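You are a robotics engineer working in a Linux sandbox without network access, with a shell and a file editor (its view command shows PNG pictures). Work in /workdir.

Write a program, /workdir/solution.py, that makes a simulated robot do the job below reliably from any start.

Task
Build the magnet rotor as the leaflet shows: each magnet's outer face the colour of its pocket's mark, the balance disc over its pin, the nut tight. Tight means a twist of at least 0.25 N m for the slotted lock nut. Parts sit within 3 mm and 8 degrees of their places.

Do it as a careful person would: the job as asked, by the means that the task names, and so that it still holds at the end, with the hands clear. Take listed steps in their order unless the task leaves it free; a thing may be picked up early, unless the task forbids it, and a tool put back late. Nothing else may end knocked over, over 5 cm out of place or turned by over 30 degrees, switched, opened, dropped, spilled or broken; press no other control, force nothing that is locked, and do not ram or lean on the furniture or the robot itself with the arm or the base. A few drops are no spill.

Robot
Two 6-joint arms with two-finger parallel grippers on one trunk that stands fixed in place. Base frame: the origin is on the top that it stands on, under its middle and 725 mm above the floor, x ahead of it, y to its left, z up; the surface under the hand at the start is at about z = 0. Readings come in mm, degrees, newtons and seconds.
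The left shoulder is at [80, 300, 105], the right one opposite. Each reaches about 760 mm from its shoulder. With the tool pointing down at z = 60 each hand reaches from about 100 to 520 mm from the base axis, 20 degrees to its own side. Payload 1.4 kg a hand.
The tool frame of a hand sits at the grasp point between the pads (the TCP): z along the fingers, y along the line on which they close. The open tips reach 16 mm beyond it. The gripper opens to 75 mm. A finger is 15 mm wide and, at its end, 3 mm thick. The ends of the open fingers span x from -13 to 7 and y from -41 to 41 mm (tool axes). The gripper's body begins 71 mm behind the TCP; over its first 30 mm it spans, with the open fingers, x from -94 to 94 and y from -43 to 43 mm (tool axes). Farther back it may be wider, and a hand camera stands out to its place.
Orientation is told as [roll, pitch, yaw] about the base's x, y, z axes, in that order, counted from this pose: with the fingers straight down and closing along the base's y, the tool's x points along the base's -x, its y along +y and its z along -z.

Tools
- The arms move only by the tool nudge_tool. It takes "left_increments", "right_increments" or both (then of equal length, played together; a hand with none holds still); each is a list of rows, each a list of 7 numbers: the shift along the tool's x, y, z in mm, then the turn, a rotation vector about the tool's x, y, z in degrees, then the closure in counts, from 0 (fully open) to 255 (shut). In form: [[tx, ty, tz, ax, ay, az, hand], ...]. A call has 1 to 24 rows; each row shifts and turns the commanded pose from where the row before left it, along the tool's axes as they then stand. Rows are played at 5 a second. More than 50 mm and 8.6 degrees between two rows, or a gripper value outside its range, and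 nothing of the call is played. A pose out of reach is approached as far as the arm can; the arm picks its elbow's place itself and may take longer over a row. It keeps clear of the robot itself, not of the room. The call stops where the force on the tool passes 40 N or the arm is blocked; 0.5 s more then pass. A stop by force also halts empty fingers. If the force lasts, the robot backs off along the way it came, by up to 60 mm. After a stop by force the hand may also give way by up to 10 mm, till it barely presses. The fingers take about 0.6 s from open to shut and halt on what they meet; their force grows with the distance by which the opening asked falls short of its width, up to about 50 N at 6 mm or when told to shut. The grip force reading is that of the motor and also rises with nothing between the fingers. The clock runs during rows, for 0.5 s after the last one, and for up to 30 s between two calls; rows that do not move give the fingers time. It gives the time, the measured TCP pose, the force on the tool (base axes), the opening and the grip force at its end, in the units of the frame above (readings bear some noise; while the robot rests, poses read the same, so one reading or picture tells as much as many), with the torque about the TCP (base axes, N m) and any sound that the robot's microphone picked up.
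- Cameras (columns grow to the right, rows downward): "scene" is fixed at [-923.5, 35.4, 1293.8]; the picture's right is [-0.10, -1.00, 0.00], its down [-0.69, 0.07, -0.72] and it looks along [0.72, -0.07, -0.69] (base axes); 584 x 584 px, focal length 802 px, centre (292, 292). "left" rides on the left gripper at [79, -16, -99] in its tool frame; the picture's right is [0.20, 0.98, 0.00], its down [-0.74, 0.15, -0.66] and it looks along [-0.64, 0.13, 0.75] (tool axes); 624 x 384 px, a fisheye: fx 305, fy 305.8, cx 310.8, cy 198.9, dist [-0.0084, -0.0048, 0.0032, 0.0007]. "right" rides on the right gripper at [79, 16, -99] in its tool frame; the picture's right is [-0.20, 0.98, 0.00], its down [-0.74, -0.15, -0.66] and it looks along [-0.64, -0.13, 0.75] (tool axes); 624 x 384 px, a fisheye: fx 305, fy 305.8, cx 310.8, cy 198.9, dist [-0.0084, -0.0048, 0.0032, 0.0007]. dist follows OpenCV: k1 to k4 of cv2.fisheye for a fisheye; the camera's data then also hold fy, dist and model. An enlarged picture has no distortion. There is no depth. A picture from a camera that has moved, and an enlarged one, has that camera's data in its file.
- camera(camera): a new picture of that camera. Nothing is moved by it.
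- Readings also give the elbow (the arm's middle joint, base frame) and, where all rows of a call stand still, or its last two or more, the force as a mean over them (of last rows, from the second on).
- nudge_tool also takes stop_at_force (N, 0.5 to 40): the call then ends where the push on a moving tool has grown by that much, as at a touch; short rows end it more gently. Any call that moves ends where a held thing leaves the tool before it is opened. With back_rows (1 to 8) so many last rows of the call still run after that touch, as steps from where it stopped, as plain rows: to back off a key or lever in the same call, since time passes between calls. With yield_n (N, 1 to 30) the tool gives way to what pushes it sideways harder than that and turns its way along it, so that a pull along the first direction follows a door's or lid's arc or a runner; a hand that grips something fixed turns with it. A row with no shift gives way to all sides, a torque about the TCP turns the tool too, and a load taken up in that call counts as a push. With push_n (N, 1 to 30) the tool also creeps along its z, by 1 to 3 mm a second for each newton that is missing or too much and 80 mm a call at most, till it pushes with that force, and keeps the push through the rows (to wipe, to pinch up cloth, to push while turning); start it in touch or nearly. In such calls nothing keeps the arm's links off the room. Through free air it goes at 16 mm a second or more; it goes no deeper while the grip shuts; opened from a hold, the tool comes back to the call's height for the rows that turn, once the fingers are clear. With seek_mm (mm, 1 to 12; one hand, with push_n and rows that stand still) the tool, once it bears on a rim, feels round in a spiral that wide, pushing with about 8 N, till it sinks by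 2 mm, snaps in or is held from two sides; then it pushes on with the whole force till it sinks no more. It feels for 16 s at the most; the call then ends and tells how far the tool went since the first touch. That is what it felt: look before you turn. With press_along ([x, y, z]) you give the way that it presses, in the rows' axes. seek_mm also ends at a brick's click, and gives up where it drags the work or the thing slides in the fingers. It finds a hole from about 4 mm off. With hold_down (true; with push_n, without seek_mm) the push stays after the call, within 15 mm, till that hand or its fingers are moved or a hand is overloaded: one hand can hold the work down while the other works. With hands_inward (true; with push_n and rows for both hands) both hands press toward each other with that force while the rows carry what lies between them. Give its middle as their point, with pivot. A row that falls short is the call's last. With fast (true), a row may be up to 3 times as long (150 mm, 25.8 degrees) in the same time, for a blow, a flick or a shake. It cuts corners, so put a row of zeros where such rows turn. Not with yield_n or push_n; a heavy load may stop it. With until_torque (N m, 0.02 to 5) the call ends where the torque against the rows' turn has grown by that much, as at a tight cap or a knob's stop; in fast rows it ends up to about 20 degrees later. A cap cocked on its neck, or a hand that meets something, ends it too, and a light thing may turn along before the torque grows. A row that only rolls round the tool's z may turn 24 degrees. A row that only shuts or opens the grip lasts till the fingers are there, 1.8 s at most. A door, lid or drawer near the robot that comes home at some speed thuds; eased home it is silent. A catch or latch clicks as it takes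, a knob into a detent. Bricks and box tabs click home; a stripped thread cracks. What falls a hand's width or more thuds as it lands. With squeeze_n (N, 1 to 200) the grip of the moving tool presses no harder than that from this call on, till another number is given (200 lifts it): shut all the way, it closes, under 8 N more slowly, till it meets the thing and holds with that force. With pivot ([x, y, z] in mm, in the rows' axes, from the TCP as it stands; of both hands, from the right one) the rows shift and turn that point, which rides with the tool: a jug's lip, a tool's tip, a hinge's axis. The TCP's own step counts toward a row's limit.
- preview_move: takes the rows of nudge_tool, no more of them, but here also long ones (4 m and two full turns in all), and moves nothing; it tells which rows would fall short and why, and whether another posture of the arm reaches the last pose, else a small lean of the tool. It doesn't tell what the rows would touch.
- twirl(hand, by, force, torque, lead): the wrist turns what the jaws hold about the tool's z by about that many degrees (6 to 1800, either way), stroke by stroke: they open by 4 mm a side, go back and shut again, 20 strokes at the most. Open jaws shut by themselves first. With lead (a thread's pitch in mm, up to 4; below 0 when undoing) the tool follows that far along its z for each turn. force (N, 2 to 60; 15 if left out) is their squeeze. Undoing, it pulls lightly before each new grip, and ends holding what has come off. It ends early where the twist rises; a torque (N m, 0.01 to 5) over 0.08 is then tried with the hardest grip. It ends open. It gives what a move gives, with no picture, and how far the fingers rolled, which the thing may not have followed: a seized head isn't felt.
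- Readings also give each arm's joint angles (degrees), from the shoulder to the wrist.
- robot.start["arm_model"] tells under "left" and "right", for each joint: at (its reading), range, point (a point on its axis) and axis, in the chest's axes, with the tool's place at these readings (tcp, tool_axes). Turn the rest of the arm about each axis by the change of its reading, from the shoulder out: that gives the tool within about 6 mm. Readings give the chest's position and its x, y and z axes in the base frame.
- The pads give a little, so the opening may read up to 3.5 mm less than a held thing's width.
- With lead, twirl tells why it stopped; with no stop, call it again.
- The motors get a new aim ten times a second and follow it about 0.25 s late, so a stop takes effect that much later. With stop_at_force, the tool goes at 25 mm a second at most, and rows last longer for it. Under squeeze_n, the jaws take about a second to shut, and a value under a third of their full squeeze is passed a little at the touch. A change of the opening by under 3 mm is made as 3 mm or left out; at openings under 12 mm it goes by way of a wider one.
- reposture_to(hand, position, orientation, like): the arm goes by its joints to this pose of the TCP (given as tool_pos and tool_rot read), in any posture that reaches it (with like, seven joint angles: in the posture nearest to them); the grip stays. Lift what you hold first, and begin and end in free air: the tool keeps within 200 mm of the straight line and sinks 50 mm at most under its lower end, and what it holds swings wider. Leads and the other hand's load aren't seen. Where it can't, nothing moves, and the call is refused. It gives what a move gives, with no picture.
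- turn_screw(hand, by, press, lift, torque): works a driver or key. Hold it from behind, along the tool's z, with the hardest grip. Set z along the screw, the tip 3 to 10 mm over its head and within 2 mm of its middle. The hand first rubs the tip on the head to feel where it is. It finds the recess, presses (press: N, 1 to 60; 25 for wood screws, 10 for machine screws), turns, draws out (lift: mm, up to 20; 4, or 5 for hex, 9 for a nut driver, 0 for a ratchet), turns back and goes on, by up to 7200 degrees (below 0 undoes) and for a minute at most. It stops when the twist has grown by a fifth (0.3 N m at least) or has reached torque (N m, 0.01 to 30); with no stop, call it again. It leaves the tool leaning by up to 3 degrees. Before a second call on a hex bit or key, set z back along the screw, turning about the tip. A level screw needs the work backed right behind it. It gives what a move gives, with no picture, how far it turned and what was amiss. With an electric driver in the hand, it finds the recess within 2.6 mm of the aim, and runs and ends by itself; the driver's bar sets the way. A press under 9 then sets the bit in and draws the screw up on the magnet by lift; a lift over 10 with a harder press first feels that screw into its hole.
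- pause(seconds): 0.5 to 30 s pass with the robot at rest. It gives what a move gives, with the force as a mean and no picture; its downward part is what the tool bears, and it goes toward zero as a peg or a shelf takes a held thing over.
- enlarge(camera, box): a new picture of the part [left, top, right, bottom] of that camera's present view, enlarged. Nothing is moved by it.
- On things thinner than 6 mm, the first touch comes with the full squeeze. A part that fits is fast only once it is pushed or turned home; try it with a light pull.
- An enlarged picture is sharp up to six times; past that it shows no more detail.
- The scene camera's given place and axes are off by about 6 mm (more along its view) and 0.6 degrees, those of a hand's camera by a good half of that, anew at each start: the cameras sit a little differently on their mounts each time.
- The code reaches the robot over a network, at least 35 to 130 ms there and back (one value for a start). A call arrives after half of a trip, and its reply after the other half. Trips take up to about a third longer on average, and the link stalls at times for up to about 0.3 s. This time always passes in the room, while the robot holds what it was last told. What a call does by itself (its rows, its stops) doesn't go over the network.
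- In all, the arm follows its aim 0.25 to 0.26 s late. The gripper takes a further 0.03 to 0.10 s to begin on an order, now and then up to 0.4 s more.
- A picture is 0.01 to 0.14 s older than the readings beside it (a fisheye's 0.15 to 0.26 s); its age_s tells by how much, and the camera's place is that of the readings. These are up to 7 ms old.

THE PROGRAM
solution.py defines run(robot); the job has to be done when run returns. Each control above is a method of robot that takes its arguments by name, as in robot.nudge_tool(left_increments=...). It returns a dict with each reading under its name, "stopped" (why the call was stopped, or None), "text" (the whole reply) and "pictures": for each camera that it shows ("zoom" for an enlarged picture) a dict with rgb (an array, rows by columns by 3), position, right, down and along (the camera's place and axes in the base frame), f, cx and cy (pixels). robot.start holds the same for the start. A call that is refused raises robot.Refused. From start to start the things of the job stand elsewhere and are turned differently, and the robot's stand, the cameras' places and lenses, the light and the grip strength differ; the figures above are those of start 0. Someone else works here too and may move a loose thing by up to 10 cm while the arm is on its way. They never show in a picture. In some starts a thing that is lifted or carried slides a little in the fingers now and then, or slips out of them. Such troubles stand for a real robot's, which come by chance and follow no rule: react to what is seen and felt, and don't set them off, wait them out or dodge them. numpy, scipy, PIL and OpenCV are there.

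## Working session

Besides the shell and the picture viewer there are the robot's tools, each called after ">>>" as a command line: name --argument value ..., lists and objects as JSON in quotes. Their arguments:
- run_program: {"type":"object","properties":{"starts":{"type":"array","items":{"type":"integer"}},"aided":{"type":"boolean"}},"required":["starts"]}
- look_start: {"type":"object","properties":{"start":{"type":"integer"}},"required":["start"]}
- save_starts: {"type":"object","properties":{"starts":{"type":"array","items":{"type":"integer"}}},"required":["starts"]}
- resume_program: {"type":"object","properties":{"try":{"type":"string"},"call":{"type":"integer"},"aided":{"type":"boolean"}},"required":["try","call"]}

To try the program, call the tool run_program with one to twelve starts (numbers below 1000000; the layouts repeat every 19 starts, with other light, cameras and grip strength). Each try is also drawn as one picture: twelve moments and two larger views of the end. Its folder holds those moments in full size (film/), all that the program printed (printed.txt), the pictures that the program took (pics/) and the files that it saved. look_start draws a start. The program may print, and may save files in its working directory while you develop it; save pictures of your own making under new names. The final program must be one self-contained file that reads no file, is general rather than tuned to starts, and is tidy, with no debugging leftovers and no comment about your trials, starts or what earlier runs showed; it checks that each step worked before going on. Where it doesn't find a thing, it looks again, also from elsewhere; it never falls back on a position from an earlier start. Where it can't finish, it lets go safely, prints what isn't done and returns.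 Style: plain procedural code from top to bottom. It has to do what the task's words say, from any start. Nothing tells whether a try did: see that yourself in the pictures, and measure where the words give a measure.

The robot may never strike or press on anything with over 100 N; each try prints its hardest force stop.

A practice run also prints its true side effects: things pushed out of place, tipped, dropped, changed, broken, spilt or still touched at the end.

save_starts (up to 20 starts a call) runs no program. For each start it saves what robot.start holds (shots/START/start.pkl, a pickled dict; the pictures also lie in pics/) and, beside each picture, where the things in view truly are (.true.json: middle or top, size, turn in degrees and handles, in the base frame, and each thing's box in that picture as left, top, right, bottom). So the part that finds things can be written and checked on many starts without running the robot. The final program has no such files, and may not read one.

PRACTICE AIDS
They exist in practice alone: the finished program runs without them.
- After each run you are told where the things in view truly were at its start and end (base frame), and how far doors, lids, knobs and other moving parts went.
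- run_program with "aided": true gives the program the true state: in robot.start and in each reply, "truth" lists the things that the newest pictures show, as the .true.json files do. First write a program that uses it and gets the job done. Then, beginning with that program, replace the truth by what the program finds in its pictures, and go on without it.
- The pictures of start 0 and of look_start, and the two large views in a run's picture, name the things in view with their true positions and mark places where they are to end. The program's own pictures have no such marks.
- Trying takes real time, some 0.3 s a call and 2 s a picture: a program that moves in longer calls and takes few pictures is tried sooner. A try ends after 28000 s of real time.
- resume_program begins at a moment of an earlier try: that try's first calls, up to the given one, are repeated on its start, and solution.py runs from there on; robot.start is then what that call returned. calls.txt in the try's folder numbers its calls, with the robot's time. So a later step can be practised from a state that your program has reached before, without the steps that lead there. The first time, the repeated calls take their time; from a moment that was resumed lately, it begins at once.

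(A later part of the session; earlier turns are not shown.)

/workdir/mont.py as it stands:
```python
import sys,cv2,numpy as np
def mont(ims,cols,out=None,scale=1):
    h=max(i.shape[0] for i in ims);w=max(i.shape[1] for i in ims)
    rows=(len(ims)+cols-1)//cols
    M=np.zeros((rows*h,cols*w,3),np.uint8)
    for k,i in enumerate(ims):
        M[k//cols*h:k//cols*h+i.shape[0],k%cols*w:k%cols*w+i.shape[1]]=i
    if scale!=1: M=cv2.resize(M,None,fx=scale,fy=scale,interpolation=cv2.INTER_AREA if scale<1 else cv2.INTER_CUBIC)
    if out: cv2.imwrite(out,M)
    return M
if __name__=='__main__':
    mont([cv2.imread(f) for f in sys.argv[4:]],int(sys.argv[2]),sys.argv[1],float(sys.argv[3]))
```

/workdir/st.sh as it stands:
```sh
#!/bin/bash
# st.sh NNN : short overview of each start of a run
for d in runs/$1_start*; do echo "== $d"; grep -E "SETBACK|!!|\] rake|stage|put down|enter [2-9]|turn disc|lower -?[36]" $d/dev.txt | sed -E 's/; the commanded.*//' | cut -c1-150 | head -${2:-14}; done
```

>>> run_program --starts '[212,216,219,221,227,222,223,226,214,225,215,220]'

```text
start 212: the program ran to its end; ended at 1017 s after 605 calls; force stops 0; side effects: none; picture: runs/037_start212/film.png
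truly, at the start (base frame, mm): rotor magnet middle [524.0, 146.0, 27.0], turned -158.0 degrees; rotor magnet middle [548.0, 87.0, 27.0], turned 22.0 degrees; rotor magnet middle [479.0, 129.0, 27.0], turned -158.0 degrees; rotor magnet middle [503.0, 69.0, 27.0], turned -158.0 degrees; rotor magnet middle [174.0, 30.0, 27.0], turned -4.0 degrees; rotor magnet middle [169.0, -34.0, 27.0], turned 176.0 degrees; rotor magnet middle [126.0, 33.0, 27.0], turned 176.0 degrees; rotor magnet middle [122.0, -31.0, 27.0], turned -4.0 degrees; balance disc middle [694.0, -142.0, 9.0], turned 165.0 degrees; slotted lock nut middle [155.0, -166.0, 7.0], turned -18.0 degrees; leaflet middle [436.0, -365.0, 133.0], turned -174.0 degrees; rotor core middle [350.0, -20.0, 84.0], turned 180.0 degrees; magnet holder middle [513.0, 108.0, 10.0], turned -158.0 degrees; magnet holder middle [148.0, -1.0, 10.0], turned 176.0 degrees
truly, at the end (base frame, mm): rotor magnet middle [321.0, 13.0, 76.0], turned -48.0 degrees; rotor magnet middle [348.0, -65.0, 76.0], turned -92.0 degrees; rotor magnet middle [317.0, -50.0, 76.0], turned 42.0 degrees; rotor magnet middle [380.0, -53.0, 76.0], turned 132.0 degrees; balance disc middle [350.0, -20.0, 108.0], turned 177.0 degrees; slotted lock nut middle [350.0, -20.0, 124.0], turned 174.0 degrees; leaflet middle [436.0, -365.0, 133.0], turned -174.0 degrees
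Setback: the balance disc lies otherwise than thought.
Setback: the lock nut is not where it was.
The rotor is built.

start 216: the program ran to its end; ended at 824 s after 477 calls; force stops 0; side effects: none; picture: runs/037_start216/film.png
truly, at the start (base frame, mm): rotor magnet middle [244.0, -7.0, 27.0], turned -107.0 degrees; rotor magnet middle [306.0, -26.0, 27.0], turned 73.0 degrees; rotor magnet middle [230.0, -53.0, 27.0], turned -107.0 degrees; rotor magnet middle [292.0, -72.0, 27.0], turned -107.0 degrees; rotor magnet middle [208.0, -327.0, 27.0], turned 76.0 degrees; rotor magnet middle [270.0, -342.0, 27.0], turned -104.0 degrees; rotor magnet middle [197.0, -374.0, 27.0], turned -104.0 degrees; rotor magnet middle [259.0, -389.0, 27.0], turned 76.0 degrees; balance disc middle [258.0, 204.0, 9.0], turned -57.0 degrees; rotor core middle [270.0, -200.0, 84.0], turned -90.0 degrees; leaflet middle [547.0, -126.0, 133.0], turned -97.0 degrees; magnet holder middle [233.0, -358.0, 10.0], turned -104.0 degrees; magnet holder middle [268.0, -39.0, 10.0], turned -107.0 degrees
truly, at the end (base frame, mm): rotor magnet middle [241.0, -168.0, 76.0], turned -48.0 degrees; rotor magnet middle [238.0, -229.0, 76.0], turned 42.0 degrees; rotor magnet middle [303.0, -171.0, 76.0], turned -138.0 degrees; rotor magnet middle [268.0, -244.0, 76.0], turned -93.0 degrees; rotor magnet middle [314.0, -202.0, 76.0], turned -3.0 degrees; rotor magnet middle [299.0, -233.0, 76.0], turned 132.0 degrees; rotor magnet middle [226.0, -198.0, 76.0], turned 177.0 degrees; rotor magnet middle [273.0, -156.0, 76.0], turned 88.0 degrees; balance disc middle [270.0, -200.0, 108.0], turned -92.0 degrees; slotted lock nut middle [270.0, -200.0, 124.0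], turned 85.0 degrees; magnet holder middle [233.0, -358.0, 10.0], turned -104.0 degrees; rotor core middle [270.0, -200.0, 84.0], turned -93.0 degrees
Setback: the balance disc lies otherwise than thought.
Setback: the balance disc lies otherwise than thought.
Setback: the balance disc lies otherwise than thought.
The rotor is built.

start 219: the program ran to its end; ended at 1157 s after 621 calls; force stops 0; side effects: none; picture: runs/037_start219/film.png
truly, at the start (base frame, mm): rotor magnet middle [255.0, -8.0, 27.0], turned -41.0 degrees; rotor magnet middle [297.0, 41.0, 27.0], turned 139.0 degrees; rotor magnet middle [291.0, -39.0, 27.0], turned -41.0 degrees; rotor magnet middle [333.0, 9.0, 27.0], turned -41.0 degrees; rotor magnet middle [482.0, -219.0, 27.0], turned 109.0 degrees; rotor magnet middle [542.0, -198.0, 27.0], turned -71.0 degrees; rotor magnet middle [498.0, -264.0, 27.0], turned -71.0 degrees; rotor magnet middle [558.0, -243.0, 27.0], turned 109.0 degrees; balance disc middle [44.0, 138.0, 9.0], turned -29.0 degrees; slotted lock nut middle [250.0, -291.0, 7.0], turned -13.0 degrees; rotor core middle [332.0, -163.0, 84.0], turned -45.0 degrees; magnet holder middle [520.0, -231.0, 10.0], turned -71.0 degrees; magnet holder middle [294.0, 1.0, 10.0], turned -41.0 degrees; leaflet middle [519.0, 61.0, 133.0], turned -49.0 degrees
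truly, at the end (base frame, mm): rotor magnet middle [289.0, -163.0, 76.0], turned 0.0 degrees; rotor magnet middle [301.0, -131.0, 76.0], turned 135.0 degrees; rotor magnet middle [364.0, -132.0, 76.0], turned 45.0 degrees; rotor magnet middle [363.0, -194.0, 76.0], turned -45.0 degrees; rotor magnet middle [301.0, -194.0, 76.0], turned -135.0 degrees; rotor magnet middle [333.0, -119.0, 76.0], turned -90.0 degrees; rotor magnet middle [264.0, -114.0, 4.0], turned -40.0 degrees; rotor magnet middle [332.0, -206.0, 76.0], turned 90.0 degrees; balance disc middle [44.0, 138.0, 9.0], turned -29.0 degrees; slotted lock nut middle [250.0, -291.0, 7.0], turned -13.0 degrees; rotor core middle [332.0, -163.0, 84.0], turned -45.0 degrees
Setback: the magnet is not in its pocket.
Setback: no arm can handle the magnet where it is.
Setback: no arm can handle the magnet where it is.
Setback: no arm can handle the magnet where it is.
Setback: no arm can handle the magnet where it is.
Setback: no arm can handle the magnet where it is.
Setback: no arm can handle the magnet where it is.
Setback: no arm can handle the magnet where it is.
Setback: no arm can handle the magnet where it is.
Setback: no arm can handle the magnet where it is.
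Setback: no arm can handle the magnet where it is.
Not done: blue-out magnet 4, the balance disc, the lock nut.

start 221: the program ran to its end; ended at 860 s after 513 calls; force stops 0; side effects: none; picture: runs/037_start221/film.png
truly, at the start (base frame, mm): rotor magnet middle [285.0, -121.0, 27.0], turned -41.0 degrees; rotor magnet middle [327.0, -72.0, 27.0], turned 139.0 degrees; rotor magnet middle [321.0, -152.0, 27.0], turned -41.0 degrees; rotor magnet middle [363.0, -104.0, 27.0], turned -41.0 degrees; rotor magnet middle [443.0, -402.0, 27.0], turned 130.0 degrees; rotor magnet middle [492.0, -360.0, 27.0], turned -50.0 degrees; rotor magnet middle [474.0, -438.0, 27.0], turned -50.0 degrees; rotor magnet middle [523.0, -397.0, 27.0], turned 130.0 degrees; balance disc middle [189.0, -7.0, 9.0], turned -151.0 degrees; slotted lock nut middle [662.0, -212.0, 7.0], turned -69.0 degrees; rotor core middle [403.0, -233.0, 84.0], turned -45.0 degrees; magnet holder middle [483.0, -399.0, 10.0], turned -50.0 degrees; magnet holder middle [324.0, -112.0, 10.0], turned -41.0 degrees; leaflet middle [513.0, 54.0, 133.0], turned -54.0 degrees
truly, at the end (base frame, mm): rotor magnet middle [447.0, -235.0, 76.0], turned 177.0 degrees; rotor magnet middle [374.0, -201.0, 76.0], turned 132.0 degrees; rotor magnet middle [432.0, -266.0, 76.0], turned -49.0 degrees; rotor magnet middle [371.0, -263.0, 76.0], turned -137.0 degrees; rotor magnet middle [436.0, -204.0, 76.0], turned 43.0 degrees; rotor magnet middle [359.0, -231.0, 76.0], turned -3.0 degrees; rotor magnet middle [405.0, -189.0, 76.0], turned -93.0 degrees; rotor magnet middle [401.0, -277.0, 76.0], turned 87.0 degrees; balance disc middle [403.0, -234.0, 108.0], turned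 -48.0 degrees; slotted lock nut middle [403.0, -233.0, 124.0], turned -43.0 degrees; rotor core middle [403.0, -233.0, 84.0], turned -48.0 degrees; magnet holder middle [483.0, -399.0, 10.0], turned -50.0 degrees
Setback: the fingers did not close on the lock nut.
Setback: the lock nut lies otherwise than thought.
The rotor is built.

start 227: the program ran to its end; ended at 1030 s after 631 calls; force stops 0; side effects: none; picture: runs/037_start227/film.png
truly, at the start (base frame, mm): rotor magnet middle [514.0, 123.0, 27.0], turned -156.0 degrees; rotor magnet middle [539.0, 65.0, 27.0], turned 24.0 degrees; rotor magnet middle [470.0, 104.0, 27.0], turned -156.0 degrees; rotor magnet middle [495.0, 46.0, 27.0], turned -156.0 degrees; rotor magnet middle [203.0, 81.0, 27.0], turned 9.0 degrees; rotor magnet middle [213.0, 18.0, 27.0], turned -171.0 degrees; rotor magnet middle [156.0, 73.0, 27.0], turned -171.0 degrees; rotor magnet middle [166.0, 10.0, 27.0], turned 9.0 degrees; balance disc middle [677.0, 10.0, 9.0], turned 92.0 degrees; slotted lock nut middle [84.0, -81.0, 7.0], turned -85.0 degrees; leaflet middle [470.0, -320.0, 133.0], turned -161.0 degrees; rotor core middle [350.0, -20.0, 84.0], turned 180.0 degrees; magnet holder middle [504.0, 84.0, 10.0], turned -156.0 degrees; magnet holder middle [184.0, 45.0, 10.0], turned -171.0 degrees
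truly, at the end (base frame, mm): rotor magnet middle [352.0, 24.0, 76.0], turned 87.0 degrees; rotor magnet middle [394.0, -22.0, 76.0], turned -3.0 degrees; rotor magnet middle [383.0, 10.0, 76.0], turned -138.0 degrees; rotor magnet middle [348.0, -63.0, 76.0], turned -93.0 degrees; rotor magnet middle [317.0, -50.0, 76.0], turned 42.0 degrees; rotor magnet middle [379.0, -52.0, 76.0], turned 132.0 degrees; rotor magnet middle [306.0, -18.0, 76.0], turned 177.0 degrees; rotor magnet middle [321.0, 13.0, 76.0], turned -48.0 degrees; balance disc middle [350.0, -20.0, 108.0], turned 177.0 degrees; slotted lock nut middle [350.0, -20.0, 124.0], turned 170.0 degrees; leaflet middle [470.0, -320.0, 133.0], turned -161.0 degrees
Setback: the fingers did not close on the magnet.
Setback: the right arm was stopped on its way.
The rotor is built.

start 222: the program ran to its end; ended at 720 s after 458 calls; force stops 0; side effects: none; picture: runs/037_start222/film.png
truly, at the start (base frame, mm): rotor magnet middle [350.0, 373.0, 27.0], turned -103.0 degrees; rotor magnet middle [412.0, 359.0, 27.0], turned 77.0 degrees; rotor magnet middle [339.0, 327.0, 27.0], turned -103.0 degrees; rotor magnet middle [401.0, 312.0, 27.0], turned -103.0 degrees; rotor magnet middle [105.0, 127.0, 27.0], turned 66.0 degrees; rotor magnet middle [164.0, 102.0, 27.0], turned -114.0 degrees; rotor magnet middle [86.0, 83.0, 27.0], turned -114.0 degrees; rotor magnet middle [144.0, 58.0, 27.0], turned 66.0 degrees; balance disc middle [538.0, 450.0, 9.0], turned -35.0 degrees; slotted lock nut middle [379.0, 16.0, 7.0], turned -58.0 degrees; magnet holder middle [376.0, 343.0, 10.0], turned -103.0 degrees; rotor core middle [332.0, 163.0, 84.0], turned -135.0 degrees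; oil seal middle [224.0, -371.0, 8.0], turned -21.0 degrees; oil seal middle [280.0, -427.0, 8.0], turned 62.0 degrees; oil seal middle [170.0, -425.0, 8.0], turned 145.0 degrees; rotor bench stock tray middle [198.0, -453.0, 23.0], turned -135.0 degrees
truly, at the end (base frame, mm): rotor magnet middle [330.0, 119.0, 76.0], turned 87.0 degrees; rotor magnet middle [365.0, 192.0, 76.0], turned 42.0 degrees; rotor magnet middle [288.0, 165.0, 76.0], turned -3.0 degrees; rotor magnet middle [303.0, 195.0, 76.0], turned 132.0 degrees; rotor magnet middle [362.0, 130.0, 76.0], turned -48.0 degrees; rotor magnet middle [334.0, 207.0, 76.0], turned -93.0 degrees; rotor magnet middle [300.0, 133.0, 76.0], turned -138.0 degrees; rotor magnet middle [376.0, 161.0, 76.0], turned 177.0 degrees; balance disc middle [332.0, 163.0, 108.0], turned -139.0 degrees; slotted lock nut middle [332.0, 163.0, 124.0], turned -31.0 degrees; rotor bench stock tray middle [198.0, -453.0, 23.0], turned -135.0 degrees; oil seal middle [170.0, -425.0, 8.0], turned 145.0 degrees; oil seal middle [224.0, -371.0, 8.0], turned -21.0 degrees; oil seal middle [226.0, -480.0, 8.0], turned -132.0 degrees; oil seal middle [280.0, -427.0, 8.0], turned 62.0 degrees; oil seal middle [116.0, -478.0, 8.0], turned -49.0 degrees
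The rotor is built.

start 223: the program ran to its end; ended at 825 s after 498 calls; force stops 0; side effects: none; picture: runs/037_start223/film.png
truly, at the start (base frame, mm): rotor magnet middle [351.0, 408.0, 27.0], turned -133.0 degrees; rotor magnet middle [398.0, 365.0, 27.0], turned 47.0 degrees; rotor magnet middle [318.0, 373.0, 27.0], turned -133.0 degrees; rotor magnet middle [365.0, 330.0, 27.0], turned -133.0 degrees; rotor magnet middle [228.0, 38.0, 27.0], turned 39.0 degrees; rotor magnet middle [268.0, -12.0, 27.0], turned -141.0 degrees; rotor magnet middle [191.0, 8.0, 27.0], turned -141.0 degrees; rotor magnet middle [231.0, -42.0, 27.0], turned 39.0 degrees; balance disc middle [543.0, 480.0, 9.0], turned 62.0 degrees; slotted lock nut middle [79.0, -121.0, 7.0], turned 120.0 degrees; magnet holder middle [358.0, 369.0, 10.0], turned -133.0 degrees; rotor core middle [332.0, 163.0, 84.0], turned -135.0 degrees; oil seal middle [224.0, -371.0, 8.0], turned -21.0 degrees; oil seal middle [280.0, -427.0, 8.0], turned 62.0 degrees; magnet holder middle [229.0, -2.0, 10.0], turned -141.0 degrees; leaflet middle [586.0, 12.0, 133.0], turned -116.0 degrees
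truly, at the end (base frame, mm): rotor magnet middle [289.0, 165.0, 76.0], turned -3.0 degrees; rotor magnet middle [303.0, 196.0, 76.0], turned 132.0 degrees; rotor magnet middle [334.0, 207.0, 76.0], turned -92.0 degrees; rotor magnet middle [365.0, 193.0, 76.0], turned 42.0 degrees; rotor magnet middle [299.0, 133.0, 76.0], turned -139.0 degrees; rotor magnet middle [330.0, 119.0, 76.0], turned 87.0 degrees; balance disc middle [332.0, 163.0, 108.0], turned -138.0 degrees; slotted lock nut middle [332.0, 163.0, 123.0], turned 177.0 degrees; rotor bench stock tray middle [198.0, -453.0, 23.0], turned -135.0 degrees; oil seal middle [170.0, -425.0, 8.0], turned 145.0 degrees; oil seal middle [224.0, -371.0, 8.0], turned -21.0 degrees; oil seal middle [226.0, -480.0, 8.0], turned -132.0 degrees; oil seal middle [280.0, -427.0, 8.0], turned 62.0 degrees; oil seal middle [116.0, -478.0, 8.0], turned -49.0 degrees; oil seal middle [172.0, -534.0, 8.0], turned 34.0 degrees; magnet holder middle [358.0, 369.0, 10.0], turned -133.0 degrees
The rotor is built.

start 226: the program ran to its end; ended at 854 s after 549 calls; force stops 0; side effects: none; picture: runs/037_start226/film.png
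truly, at the start (base frame, mm): rotor magnet middle [472.0, 304.0, 27.0], turned -108.0 degrees; rotor magnet middle [533.0, 284.0, 27.0], turned 72.0 degrees; rotor magnet middle [457.0, 258.0, 27.0], turned -108.0 degrees; rotor magnet middle [518.0, 238.0, 27.0], turned -108.0 degrees; rotor magnet middle [250.0, 42.0, 27.0], turned 36.0 degrees; rotor magnet middle [288.0, -10.0, 27.0], turned -144.0 degrees; rotor magnet middle [212.0, 13.0, 27.0], turned -144.0 degrees; rotor magnet middle [250.0, -38.0, 27.0], turned 36.0 degrees; balance disc middle [578.0, 456.0, 9.0], turned 79.0 degrees; slotted lock nut middle [103.0, -1.0, 7.0], turned -164.0 degrees; rotor core middle [332.0, 163.0, 84.0], turned -135.0 degrees; magnet holder middle [495.0, 271.0, 10.0], turned -108.0 degrees; oil seal middle [224.0, -371.0, 8.0], turned -21.0 degrees; oil seal middle [280.0, -427.0, 8.0], turned 62.0 degrees; oil seal middle [170.0, -425.0, 8.0], turned 145.0 degrees; rotor bench stock tray middle [198.0, -453.0, 23.0], turned -135.0 degrees
truly, at the end (base frame, mm): rotor magnet middle [302.0, 195.0, 76.0], turned 132.0 degrees; rotor magnet middle [334.0, 207.0, 76.0], turned -93.0 degrees; rotor magnet middle [289.0, 165.0, 76.0], turned -3.0 degrees; rotor magnet middle [377.0, 160.0, 76.0], turned 177.0 degrees; rotor magnet middle [365.0, 192.0, 76.0], turned 42.0 degrees; rotor magnet middle [300.0, 133.0, 76.0], turned -138.0 degrees; rotor magnet middle [330.0, 119.0, 76.0], turned 87.0 degrees; rotor magnet middle [362.0, 130.0, 76.0], turned -48.0 degrees; balance disc middle [332.0, 163.0, 108.0], turned -137.0 degrees; slotted lock nut middle [332.0, 163.0, 124.0], turned 103.0 degrees; rotor bench stock tray middle [198.0, -453.0, 23.0], turned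 -135.0 degrees; oil seal middle [170.0, -425.0, 8.0], turned 145.0 degrees; oil seal middle [224.0, -371.0, 8.0], turned -21.0 degrees; oil seal middle [226.0, -480.0, 8.0], turned -132.0 degrees; oil seal middle [280.0, -427.0, 8.0], turned 62.0 degrees; oil seal middle [116.0, -478.0, 8.0], turned -49.0 degrees
The rotor is built.

start 214: the program ran to its end; ended at 791 s after 463 calls; force stops 0; side effects: none; picture: runs/037_start214/film.png
truly, at the start (base frame, mm): rotor magnet middle [203.0, -150.0, 27.0], turned -12.0 degrees; rotor magnet middle [216.0, -87.0, 27.0], turned 168.0 degrees; rotor magnet middle [250.0, -159.0, 27.0], turned -12.0 degrees; rotor magnet middle [263.0, -97.0, 27.0], turned -12.0 degrees; rotor magnet middle [534.0, -299.0, 27.0], turned 115.0 degrees; rotor magnet middle [592.0, -272.0, 27.0], turned -65.0 degrees; rotor magnet middle [554.0, -342.0, 27.0], turned -65.0 degrees; rotor magnet middle [612.0, -315.0, 27.0], turned 115.0 degrees; balance disc middle [148.0, 63.0, 9.0], turned 82.0 degrees; slotted lock nut middle [504.0, -403.0, 7.0], turned 71.0 degrees; leaflet middle [539.0, 49.0, 133.0], turned -44.0 degrees; rotor core middle [403.0, -233.0, 84.0], turned -45.0 degrees; magnet holder middle [233.0, -123.0, 10.0], turned -12.0 degrees
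truly, at the end (base frame, mm): rotor magnet middle [436.0, -204.0, 76.0], turned 42.0 degrees; rotor magnet middle [370.0, -263.0, 76.0], turned -138.0 degrees; rotor magnet middle [359.0, -231.0, 76.0], turned -2.0 degrees; rotor magnet middle [374.0, -201.0, 76.0], turned 132.0 degrees; rotor magnet middle [447.0, -236.0, 76.0], turned 177.0 degrees; rotor magnet middle [432.0, -266.0, 76.0], turned -47.0 degrees; rotor magnet middle [406.0, -189.0, 76.0], turned -92.0 degrees; rotor magnet middle [401.0, -277.0, 76.0], turned 87.0 degrees; balance disc middle [403.0, -234.0, 108.0], turned -48.0 degrees; slotted lock nut middle [403.0, -233.0, 124.0], turned 101.0 degrees; rotor core middle [403.0, -233.0, 84.0], turned -48.0 degrees
The rotor is built.

start 225: the program ran to its end; ended at 786 s after 496 calls; force stops 0; side effects: none; picture: runs/037_start225/film.png
truly, at the start (base frame, mm): rotor magnet middle [267.0, -120.0, 27.0], turned -19.0 degrees; rotor magnet middle [288.0, -59.0, 27.0], turned 161.0 degrees; rotor magnet middle [313.0, -135.0, 27.0], turned -19.0 degrees; rotor magnet middle [334.0, -75.0, 27.0], turned -19.0 degrees; rotor magnet middle [498.0, -368.0, 27.0], turned 159.0 degrees; rotor magnet middle [521.0, -308.0, 27.0], turned -21.0 degrees; rotor magnet middle [543.0, -385.0, 27.0], turned -21.0 degrees; rotor magnet middle [566.0, -325.0, 27.0], turned 159.0 degrees; balance disc middle [191.0, 121.0, 9.0], turned -142.0 degrees; slotted lock nut middle [266.0, -394.0, 7.0], turned 150.0 degrees; rotor core middle [403.0, -233.0, 84.0], turned -45.0 degrees; magnet holder middle [532.0, -346.0, 10.0], turned -21.0 degrees; magnet holder middle [300.0, -97.0, 10.0], turned -19.0 degrees; leaflet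 middle [597.0, -7.0, 133.0], turned -62.0 degrees
truly, at the end (base frame, mm): rotor magnet middle [374.0, -201.0, 76.0], turned 133.0 degrees; rotor magnet middle [400.0, -278.0, 76.0], turned 87.0 degrees; rotor magnet middle [436.0, -204.0, 76.0], turned 42.0 degrees; rotor magnet middle [405.0, -189.0, 76.0], turned -93.0 degrees; rotor magnet middle [370.0, -263.0, 76.0], turned -139.0 degrees; rotor magnet middle [433.0, -266.0, 76.0], turned -48.0 degrees; rotor magnet middle [359.0, -231.0, 76.0], turned -2.0 degrees; rotor magnet middle [447.0, -235.0, 76.0], turned 177.0 degrees; balance disc middle [403.0, -234.0, 108.0], turned -48.0 degrees; slotted lock nut middle [403.0, -234.0, 124.0], turned 178.0 degrees; rotor core middle [403.0, -234.0, 84.0], turned -48.0 degrees
The rotor is built.

start 215: the program ran to its end; ended at 818 s after 507 calls; force stops 0; side effects: none; picture: runs/037_start215/film.png
truly, at the start (base frame, mm): rotor magnet middle [118.0, -29.0, 27.0], turned -74.0 degrees; rotor magnet middle [180.0, -12.0, 27.0], turned 106.0 degrees; rotor magnet middle [131.0, -75.0, 27.0], turned -74.0 degrees; rotor magnet middle [193.0, -58.0, 27.0], turned -74.0 degrees; rotor magnet middle [392.0, -306.0, 27.0], turned 116.0 degrees; rotor magnet middle [449.0, -277.0, 27.0], turned -64.0 degrees; rotor magnet middle [414.0, -349.0, 27.0], turned -64.0 degrees; rotor magnet middle [471.0, -320.0, 27.0], turned 116.0 degrees; balance disc middle [150.0, 173.0, 9.0], turned 43.0 degrees; slotted lock nut middle [490.0, -414.0, 7.0], turned 98.0 degrees; magnet holder middle [431.0, -313.0, 10.0], turned -64.0 degrees; rotor core middle [297.0, -198.0, 84.0], turned -45.0 degrees; leaflet middle [444.0,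 -16.0, 133.0], turned -36.0 degrees; magnet holder middle [156.0, -43.0, 10.0], turned -74.0 degrees
truly, at the end (base frame, mm): rotor magnet middle [299.0, -154.0, 76.0], turned -93.0 degrees; rotor magnet middle [267.0, -166.0, 76.0], turned 132.0 degrees; rotor magnet middle [341.0, -201.0, 76.0], turned 176.0 degrees; rotor magnet middle [326.0, -231.0, 76.0], turned -48.0 degrees; rotor magnet middle [294.0, -243.0, 76.0], turned 87.0 degrees; rotor magnet middle [264.0, -228.0, 76.0], turned -138.0 degrees; rotor magnet middle [253.0, -196.0, 76.0], turned -3.0 degrees; rotor magnet middle [329.0, -169.0, 76.0], turned 42.0 degrees; balance disc middle [297.0, -198.0, 108.0], turned -48.0 degrees; slotted lock nut middle [297.0, -198.0, 124.0], turned 123.0 degrees; rotor core middle [297.0, -198.0, 84.0], turned -48.0 degrees; magnet holder middle [431.0, -313.0, 10.0], turned -63.0 degrees
Setback: the balance disc lies otherwise than thought.
The rotor is built.

start 220: the program ran to its end; ended at 833 s after 495 calls; force stops 0; side effects: none; picture: runs/037_start220/film.png
truly, at the start (base frame, mm): rotor magnet middle [200.0, 4.0, 27.0], turned -20.0 degrees; rotor magnet middle [223.0, 64.0, 27.0], turned 160.0 degrees; rotor magnet middle [245.0, -13.0, 27.0], turned -20.0 degrees; rotor magnet middle [268.0, 47.0, 27.0], turned -20.0 degrees; rotor magnet middle [383.0, -333.0, 27.0], turned 102.0 degrees; rotor magnet middle [445.0, -320.0, 27.0], turned -78.0 degrees; rotor magnet middle [393.0, -380.0, 27.0], turned -78.0 degrees; rotor magnet middle [455.0, -367.0, 27.0], turned 102.0 degrees; balance disc middle [155.0, 195.0, 9.0], turned 161.0 degrees; slotted lock nut middle [442.0, -123.0, 7.0], turned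 -108.0 degrees; magnet holder middle [419.0, -350.0, 10.0], turned -78.0 degrees; rotor core middle [332.0, -163.0, 84.0], turned -45.0 degrees; leaflet middle [496.0, 94.0, 133.0], turned -33.0 degrees; magnet holder middle [234.0, 25.0, 10.0], turned -20.0 degrees
truly, at the end (base frame, mm): rotor magnet middle [365.0, -133.0, 76.0], turned 43.0 degrees; rotor magnet middle [303.0, -130.0, 76.0], turned 132.0 degrees; rotor magnet middle [335.0, -119.0, 76.0], turned -92.0 degrees; rotor magnet middle [330.0, -206.0, 76.0], turned 87.0 degrees; rotor magnet middle [300.0, -192.0, 76.0], turned -138.0 degrees; rotor magnet middle [362.0, -195.0, 76.0], turned -48.0 degrees; rotor magnet middle [289.0, -161.0, 76.0], turned -3.0 degrees; rotor magnet middle [376.0, -165.0, 76.0], turned 177.0 degrees; balance disc middle [332.0, -163.0, 108.0], turned -48.0 degrees; slotted lock nut middle [332.0, -163.0, 124.0], turned -78.0 degrees; rotor core middle [332.0, -163.0, 84.0], turned -48.0 degrees; magnet holder middle [419.0, -350.0, 10.0], turned -78.0 degrees
The rotor is built.
```

```bash
cd /workdir && ./st.sh 037 12 | cut -c1-140
```

```text
== runs/037_start212
[393 581] stage [ 516. -100.    0.] [0. 0. 1.] [13.8  8.3  5.5]
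[397 599] SETBACK the balance disc lies otherwise than thought
[398 601] stage [ 516. -136.    0.] [0. 0. 1.] [13.7  8.2  5.5]
[416 638] put down [-1.1  5.   0.5  1.6  0.3 -0.2] []
[461 701] SETBACK the lock nut is not where it was
== runs/037_start214
== runs/037_start215
[340 503] SETBACK the balance disc lies otherwise than thought
== runs/037_start216
[301 463] SETBACK the balance disc lies otherwise than thought
[304 469] SETBACK the balance disc lies otherwise than thought
[307 474] SETBACK the balance disc lies otherwise than thought
[314 494] !! nudge_tool None ["left hand out of reach, approached as far as the arm can: row 2 (row 2: the arm would meet the robot's body; 
[315 495] !! nudge_tool None ["left hand out of reach, approached as far as the arm can: row 1 (row 1: the arm would meet the robot's body; 
[316 496] !! nudge_tool None ["left hand out of reach, approached as far as the arm can: row 1 (row 1: the arm would meet the robot's body; 
[353 546] rake right [ 140.4 -252.8    6.5] [ 15.6 116.8  -0. ] 24.97 [-0.2 -0.3 -0.9] []
[364 577] raked [  2.2 109.    1. ] []
== runs/037_start219
[269 420] enter 2 [-0.2 -0.6  0. ] [-2.7 -3.2 -9.5 -0.7  0.5 -0. ]
[293 450] enter 3 [-2.5 -0.8  0. ] [-5.3 -2.5 -8.  -0.2  0.5 -0.3]
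[322 487] enter 4 [-0.5 -2.2  0. ] [-3.5 -3.3 -7.2 -0.2  0.3  0.2]
[347 528] SETBACK the magnet is not in its pocket
[457 670] SETBACK no arm can handle the magnet where it is
[475 720] SETBACK no arm can handle the magnet where it is
[493 774] SETBACK no arm can handle the magnet where it is
[511 825] SETBACK no arm can handle the magnet where it is
[529 876] SETBACK no arm can handle the magnet where it is
[547 927] SETBACK no arm can handle the magnet where it is
[565 979] SETBACK no arm can handle the magnet where it is
[583 1030] SETBACK no arm can handle the magnet where it is
== runs/037_start220
[346 529] turn disc 55.68 0 -55.68 270 410 367.84
== runs/037_start221
[326 491] stage [ 624. -280.    0.] [0. 0. 1.] [21.5 12.9  8.6]
[335 512] SETBACK the fingers did not close on the lock nut
[336 515] stage [ 588. -244.    0.] [0. 0. 1.] [11.6  7.   4.6]
[340 522] SETBACK the lock nut lies otherwise than thought
[341 525] rake right [ 712.  -223.     6.5] [-52. -57.  -0.] 16.00 [ 0.6  0.4 -0.7] []
[353 553] raked [-47.6 -55.6   0.2] []
[353 553] stage [ 552. -244.    0.] [0. 0. 1.] [21.9 13.2  8.8]
[368 580] put down [ 0.4 -3.8 -1.8 -0.9 -0.2 -0.3] []
[503 839] !! nudge_tool None ["right hand out of reach, approached as far as the arm can: row 1 (row 1: the arm can't take that pose from th
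== runs/037_start222
[312 445] lower 3 [ 0.3  0.6 -0.7  0.4 -0.7  2.8] []
== runs/037_start223
[324 503] turn disc -0.11 270 -89.89 215 365 334.95
== runs/037_start225
== runs/037_start226
[364 528] turn disc -0.26 270 -89.74 220 360 334.87
== runs/037_start227
[113 193] SETBACK the fingers did not close on the magnet
[403 586] rake left [690.   29.7   9. ] [-102.   -57.7   -0. ] 17.50 [ 0.5 -0.5 -0.7] []
[420 622] raked [-69.8 -49.6   0.2] []
[420 622] stage [552. -64.   0.] [0. 0. 1.] [20.3 12.2  8.1]
[442 670] put down [-5.6 -0.1 -0.9 -0.2  0.9 -0.6] []
[444 673] !! nudge_tool None ["right hand out of reach, approached as far as the arm can: row 1 (row 1: the arm can't take that pose from th
[447 683] !! nudge_tool None ['right hand out of reach, approached as far as the arm can: row 3 (row 3: joint 4 at its end (1 is at the shou
[447 683] SETBACK the right arm was stopped on its way
```

```bash
cd /workdir && n=$(grep -n "SETBACK the magnet is not in" runs/037_start219/dev.txt | head -1 | cut -d: -f1); grep -v "\] fit \|float\|travel" runs/037_start219/dev.txt | awk '/SETBACK the magnet is not in/{f=1} {a[NR]=$0} f&&!p{p=NR} END{for(i=p-32;i<p+8;i++)print a[i]}' | cut -c1-230; cat off.py | head -60
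```

```text
[271 422] slid? 0.23 [-0.  -0.1  0.   0.2  0.  -0. ] 0.47 [ 5.8  0.1  3.1  0.3 12.1  0.1]
[271 422]   seen [ -4.5  -0.8 -13.1  -0.    1.    0.2] []
[273 425] slid? 0.27 [ 0.  -0.   0.   0.4  0.  -0. ] 0.47 [ 5.7  0.   3.2  0.3 12.2  0. ]
[273 425] line up [-6.3  1.3 -0.4  0.4  1.9  0.3] [-0.3 -0.8  0.2 -0.9  0.5 -0. ] []
[282 435] slid? 0.28 [ 0.  -0.1  0.   0.3  0.1 -0. ] 0.29 [ 1.2 -0.   0.6  0.3  2.9 -0. ]
[282 435] line up [-1.  -0.3 -0.6  0.1  0.2 -0.2] [-0.3 -0.8  0.2 -0.9  0.5 -0. ] []
[289 443] slid? 0.28 [ 0.1 -0.1  0.   0.3  0.1 -0. ] 0.30 [ 1.1 -0.   0.4  0.2  2.4 -0. ]
[289 443] line up [-1.2 -0.3 -0.8 -0.1  0.2 -0. ] [-0.3 -0.8  0.2 -0.9  0.5 -0. ] []
[292 446] slid? 0.28 [ 0.1 -0.   0.   0.3  0.1 -0. ] 0.28 [ 1.  -0.  -0.   0.3  1.4 -0. ]
[292 446] line up [-0.4  0.3 -0.1  0.   0.1 -0.1] [-0.3 -0.8  0.2 -0.9  0.5 -0. ] []
[293 450] enter 3 [-2.5 -0.8  0. ] [-5.3 -2.5 -8.  -0.2  0.5 -0.3]
[295 452] slid? 0.23 [ 0.  -0.1 -0.   0.2  0.  -0. ] 0.47 [ 5.9  0.1  3.   0.3 12.1  0.1]
[295 452]   seen [ -4.1  -1.6 -13.4  -0.4   0.6  -0.1] []
[297 456] slid? 0.28 [ 0.  -0.   0.   0.3  0.  -0. ] 0.48 [ 5.6  0.1  3.4  0.3 12.2  0. ]
[297 456] line up [-7.1 -1.3 -0.7 -0.6  1.  -0.1] [-0.3 -0.8  0.2 -0.9  0.5 -0. ] []
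[301 461] slid? 0.28 [ 0.  -0.1  0.   0.3  0.   0. ] 0.29 [ 1.2 -0.   0.6  0.3  2.9 -0. ]
[301 461] line up [-0.7  0.8  0.2 -0.1 -0.   0.2] [-0.3 -0.8  0.2 -0.9  0.5 -0. ] []
[308 468] slid? 0.28 [ 0.1 -0.   0.   0.3  0.1 -0. ] 0.48 [ 6.   0.1  2.7  0.3 11.9  0. ]
[308 468] line up [-3.  -2.2 -0.7 -0.4  0.7 -0.3] [-0.3 -0.8  0.2 -0.9  0.5 -0. ] []
[316 478] slid? 0.27 [ 0.  -0.   0.   0.3  0.   0. ] 0.31 [ 1.8 -0.   1.2  0.3  2.  -0. ]
[316 478] line up [-1.1 -0.2 -0.5 -0.2  0.2 -0.1] [-0.3 -0.8  0.2 -0.9  0.5 -0. ] []
[322 487] enter 4 [-0.5 -2.2  0. ] [-3.5 -3.3 -7.2 -0.2  0.3  0.2]
[324 488] slid? 0.23 [-0.  -0.   0.   0.2 -0.  -0. ] 0.47 [ 5.8  0.1  3.1  0.3 12.1  0. ]
[324 488]   seen [ -3.3  -0.7 -14.6  -0.3   0.8  -0.2] []
[325 492] deep 3 [-4.6 -0.8 -0.7 -0.2  0.7  0. ]
[329 496] pockets [None, 0.0, 1.0, 0.0, 1.0, None, 1.0, None]
[329 496] released []
[331 500] pockets [0.93, 0.0, 1.0, 0.0, 1.0, 0.0, 1.0, 0.0]
[335 506] pockets [1.0, 0.0, 1.0, 0.0, 1.0, 0.0, 1.0, None]
[337 506] spot [ 260. -120.    0.] 1132.00
[337 506] spot [ 256. -152.    0.] 188.00
[346 528] colours [ 260. -120.   21.] [ 263.  -113.7    9.9] [-1.   0.1 -0. ] [1115.8  593.8 1182.6] [ 9.1 37.7 12.9] []
[347 528] SETBACK the magnet is not in its pocket
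[348 532] pairs [(0, 5, 68), (1, 1, 67), (2, 3, 75), (3, 7, 1)]
[348 532] fetch 31.00 28.00 28.00
[348 532] pick magnet right [253.1  -6.1   4.5] tilt 10.00 lean 10 [[ 0.2  0.  -1. ]
 [-2.4  0.  45.7]] width 26.00
[353 539] grip [ 0.7 -0.6  0.8  0.1 -0.2 -0.1] width 25.20
[358 547] line up [ 0.7  0.3 27.2 -0.1 -0.5 -0.3] [ 0.1 -0.2  0.  -0.3  0.1 -0.1] []
[366 556] line up [ 0.7 -1.7 -0.1 -0.1  0.2 -0.2] [-0.1 -0.1 -0.  -0.2  0.2 -0.1] []
"""offline helpers: load the program as a module, reload views of a run"""
import subprocess,pickle,glob,json,cv2,numpy as np,importlib,sys,os
src=''.join(open(f).read() for f in sorted(glob.glob('/workdir/parts/p*.py')))
exec(compile(src,'prog','exec'))
def say(*a): print(*[f'{x:.2f}' if isinstance(x,(float,np.floating)) else x for x in a])
np.set_printoptions(precision=2,suppress=True,linewidth=200)
from mont import mont
def load_fits(run):
    log,fits,moves=pickle.load(open(run+'/dev.pkl','rb'))[:3]
    calls=[c for c,n,k,r in log if n in('enlarge','camera')]
    files=sorted((f for f in glob.glob(run+'/pics/*.png') if not os.path.basename(f).startswith('000')),key=lambda f:int(os.path.basename(f).split('_')[0]))
    return log,fits,dict(zip(calls,files))
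def fit_view(f,files):
    c=max(k for k in files if k<=f['call']);p=json.load(open(files[c][:-4]+'.json'));p['rgb']=cv2.imread(files[c])[:,:,::-1].copy()
    return view_of(p,f['pose'],f['bodies'])
def overlay(view,model,T,s=1,crop=False):
    im=cv2.resize(np.ascontiguousarray(np.uint8(view.rgb[:,:,::-1].clip(0,255))),None,fx=s,fy=s,interpolation=cv2.INTER_CUBIC);E=placed(visible_edges(view,model,T),T)
    if len(E)<3: return im
    sc=scale_at(view,T[:3,3]);seen,across,found=find_edges(view,E,.8*sc);uv=project(view,E[:,:3])
    for p,g in zip(uv,found&(norm(seen-uv,axis=1)<max(.5*sc,1))):
        cv2.circle(im,tuple(int(round(x)) for x in (p+.5)*s-.5),1,(0,255,0) if g else (255,0,255),-1)
    if crop:
        m=(uv.max(0)+uv.min(0))/2*s;h=int((uv.max(0)-uv.min(0)).max()*s*.6)
        im=cv2.getRectSubPix(im,(2*h,2*h),tuple(m));im=cv2.resize(im,(500,500))
    return im
_KINDS = dict(CORE=CORE, HOLDER=HOLDER, BAR=BAR, DISC=DISC, NUT=NUT, LEAFLET=LEAFLET, WALL=WALL)
def load_cell(path):
    def un(o, memo):
        if isinstance(o, tuple) and len(o) == 2 and isinstance(o[0], str) and o[0] == '@': return None if o[1] == 'robot' else _KINDS[o[1]]
        if isinstance(o, dict) and '@' in o:
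            if id(o) not in memo:
                memo[id(o)] = r = Record(); vars(r).update({k: un(v, memo) for k, v in o.items() if k != '@'})
            return memo[id(o)]
        if isinstance(o, list): return [un(v, memo) for v in o]
        return o
    c=un(pickle.load(open(path,'rb')), {});[(vars(a).setdefault('tried',[]),vars(a).setdefault('parked',PARKED+[40*np.sign(a.foot[1]),0,0,0,0,0])) for a in c.arms];vars(c).setdefault('scenery',[]);return c
def why(cell,arm,q,opening,spare=None):
    blocks=obstacles(cell,arm,spare);centres,TT=link_spheres(arm,q[None])
    sp=hand_spheres(arm,opening);pts=np.vstack([carry(TT[0],sp[:,:3]),centres[0]]);rad=np.r_[sp[:,3],[48]*9]
    out=[]
    for b in blocks+[[*arm.foot[:2], 0, *size] for size in FOOT]:
        g=gaps(pts+[0,0,1000],[[*b[:6],b[6]+1000,b[7]+1000]])-rad
        if list(b[:2])==list(arm.foot[:2]): g=g[:len(sp)]
        out.append((round(float(g.min()),1),int(g.argmin()),np.array(b,float).round().astype(int).tolist()))
    return sorted(out)[0]
```

```bash
cd /workdir && awk '/^\[2[0-6][0-9] /' runs/037_start219/dev.txt | grep -v "float\|travel" | awk '/pick magnet/{n=NR} {a[NR]=$0} END{for(i=n;i<n+40;i++)print a[i]}' | cut -c1-200; cat mont.py
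```

```text
[207 345] fit 91 q 0.69 n 104 [-0.1 -0.  -0.   0.3  0.2  0.1]
[207 345] fit 92 q 0.89 n 209 [ 0.5 -0.  -1.6 -0.3  0.6 -0.1]
[207 345] line up [-1.3  1.2  4.3 -0.1  0.1  0. ] [-0.1 -0.3  0.  -0.3  0.2 -0.1] []
[217 355] fit 93 q 0.69 n 104 [-0.2  0.  -0.1  0.8  0.4 -0. ]
[217 355] fit 94 q 0.89 n 210 [ 1.8 -0.6 -2.  -0.4  0.6  0.1]
[217 355] line up [-0.8  1.   4.1  0.3 -0.1  0.1] [-0.2 -0.7  0.2 -0.8  0.4 -0. ] []
[227 365] fit 95 q 0.69 n 110 [-0.2  0.  -0.1  0.9  0.5 -0.1]
[227 365] fit 96 q 0.89 n 210 [ 1.  -1.8 -4.6 -0.1  1.1 -0.1]
[227 365] line up [-0.1  0.9  4.   0.3 -0.4  0.1] [-0.3 -0.8  0.2 -0.9  0.5 -0. ] []
[237 377] enter 0 [-0.5 -0.4  0. ] [ 21.6  -0.2 -11.9  -0.7  -3.6  -0.7]
[239 380] fit 97 q 0.22 n 60 [ 0.  -0.1 -0.   0.4  0.  -0. ]
[239 380] fit 98 q 0.47 n 49 [-3.5 -0.1 -3.   0.4  0.  -0. ]
[239 380] slid? 0.22 [ 0.  -0.1 -0.   0.4  0.  -0. ] 0.47 [-3.5 -0.1 -3.   0.4  0.  -0. ]
[239 380] fit 99 q 0.86 n 215 [ 1.6 -0.7 -1.5  0.3  0.6  0.3]
[239 380]   seen [ 22.7  -0.5 -14.4  -0.7  -4.   -0.5] []
[241 383] fit 100 q 0.21 n 61 [ 0.  -0.1 -0.   0.3  0.  -0. ]
[241 383] fit 101 q 0.49 n 52 [-3.3 -0.1 -3.4  0.3  0.6  0. ]
[241 383] slid? 0.21 [ 0.  -0.1 -0.   0.3  0.  -0. ] 0.49 [-3.3 -0.1 -3.4  0.3  0.6  0. ]
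[241 383] fit 102 q 0.85 n 215 [ 0.9 -1.  -0.7 -0.1  0.3 -0. ]
[241 383] line up [ 21.4  -1.1 -17.7  -1.9  -1.6  -0.5] [-0.3 -0.8  0.2 -0.9  0.5 -0. ] []
[247 391] fit 103 q 0.28 n 104 [ 0.  -0.   0.   0.4  0.  -0. ]
[247 391] fit 104 q 0.29 n 107 [ 1.3 -0.   0.6  0.4  3.  -0. ]
[247 391] slid? 0.28 [ 0.  -0.   0.   0.4  0.  -0. ] 0.29 [ 1.3 -0.   0.6  0.4  3.  -0. ]
[247 391] fit 105 q 0.68 n 198 [-0.3  0.8  0.7 -0.2  0.1 -0.2]
[247 391] fit 106 q 0.68 n 198 [ 1.5 -1.8 -4.9 -0.2  0.1 -0.2]
[247 391] fit 107 q 0.43 n 194 [ 0.7 -1.5 -0.8 -3.7  0.2 -2.6]
[247 391] fit 108 q 0.35 n 203 [ 4.3 -1.8 -3.1 -0.   2.7 -0.9]
[247 391] fit 109 q 0.35 n 196 [-0.6  1.4  3.  -0.3 -1.2  1. ]
[247 391] fit 110 q 0.24 n 196 [-1.2  0.6 -0.9  2.6  0.4 -2.7]
[247 391] fit 111 q 0.39 n 208 [-2.   1.2  2.3  1.8 -0.8  2.1]
[247 391] line up [-1.6  1.6 -1.4  0.1  0.1  0.2] [-0.3 -0.8  0.2 -0.9  0.5 -0. ] []
[254 399] fit 112 q 0.29 n 104 [-0.  -0.   0.   0.4  0.   0. ]
[254 399] fit 113 q 0.29 n 106 [ 1.1 -0.1 -0.1  0.3  1.3 -0. ]
[254 399] slid? 0.29 [-0.  -0.   0.   0.4  0.   0. ] 0.29 [ 1.1 -0.1 -0.1  0.3  1.3 -0. ]
[254 399] fit 114 q 0.72 n 209 [-0.   0.   0.3 -0.2  0.2 -0.1]
[254 399] fit 115 q 0.72 n 209 [ 4.6 -2.5 -5.3 -0.2  0.2 -0.1]
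[254 399] fit 116 q 0.31 n 195 [-0.1  0.3 -1.9 -0.1 -0.   1.4]
[254 399] fit 117 q 0.35 n 206 [ 2.  -0.8 -2.   0.2  3.  -1. ]
[254 399] fit 118 q 0.40 n 208 [ 0.1 -0.1  2.  -3.  -1.2  0.6]
import sys,cv2,numpy as np
def mont(ims,cols,out=None,scale=1):
    h=max(i.shape[0] for i in ims);w=max(i.shape[1] for i in ims)
    rows=(len(ims)+cols-1)//cols
    M=np.zeros((rows*h,cols*w,3),np.uint8)
    for k,i in enumerate(ims):
        M[k//cols*h:k//cols*h+i.shape[0],k%cols*w:k%cols*w+i.shape[1]]=i
    if scale!=1: M=cv2.resize(M,None,fx=scale,fy=scale,interpolation=cv2.INTER_AREA if scale<1 else cv2.INTER_CUBIC)
    if out: cv2.imwrite(out,M)
    return M
if __name__=='__main__':
    mont([cv2.imread(f) for f in sys.argv[4:]],int(sys.argv[2]),sys.argv[1],float(sys.argv[3]))
```

```bash
cd /workdir && grep -v "float\|travel" runs/037_start219/dev.txt | awk '/^\[(18[5-9]|19[0-9]|20[0-6]) /' | cut -c1-200; cd runs/037_start219; python ../../mont.py /workdir/tmp/a.png 3 0.75 fit089.jpg fit093.jpg fit098.jpg fit104.jpg fit113.jpg fit123.jpg
```

```text
[185 316] fit 87 q 1.00 n 163 [-0.1  0.6 -1.5  0.7  0.2  0.2]
[194 327] grip [-0.3 -1.7  1.4  0.5 -0.   0. ] width 25.20
[197 334] fit 88 q 0.39 n 77 [-0.3 -0.   0.   0.1 -0.3  0. ]
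[197 334] fit 89 q 0.68 n 104 [ 8.1 -0.1  6.8 -0.  -3.9  0.2]
[197 334] slid? 0.39 [-0.3 -0.   0.   0.1 -0.3  0. ] 0.68 [ 8.1 -0.1  6.8 -0.  -3.9  0.2]
[197 334] fit 90 q 0.88 n 221 [ 0.1  0.7 -0.2 -0.3  0.4 -0.1]
[197 334] line up [-1.9  1.4 18.4  0.2 -3.8  0.2] [0. 0. 0. 0. 0. 0.] []
```

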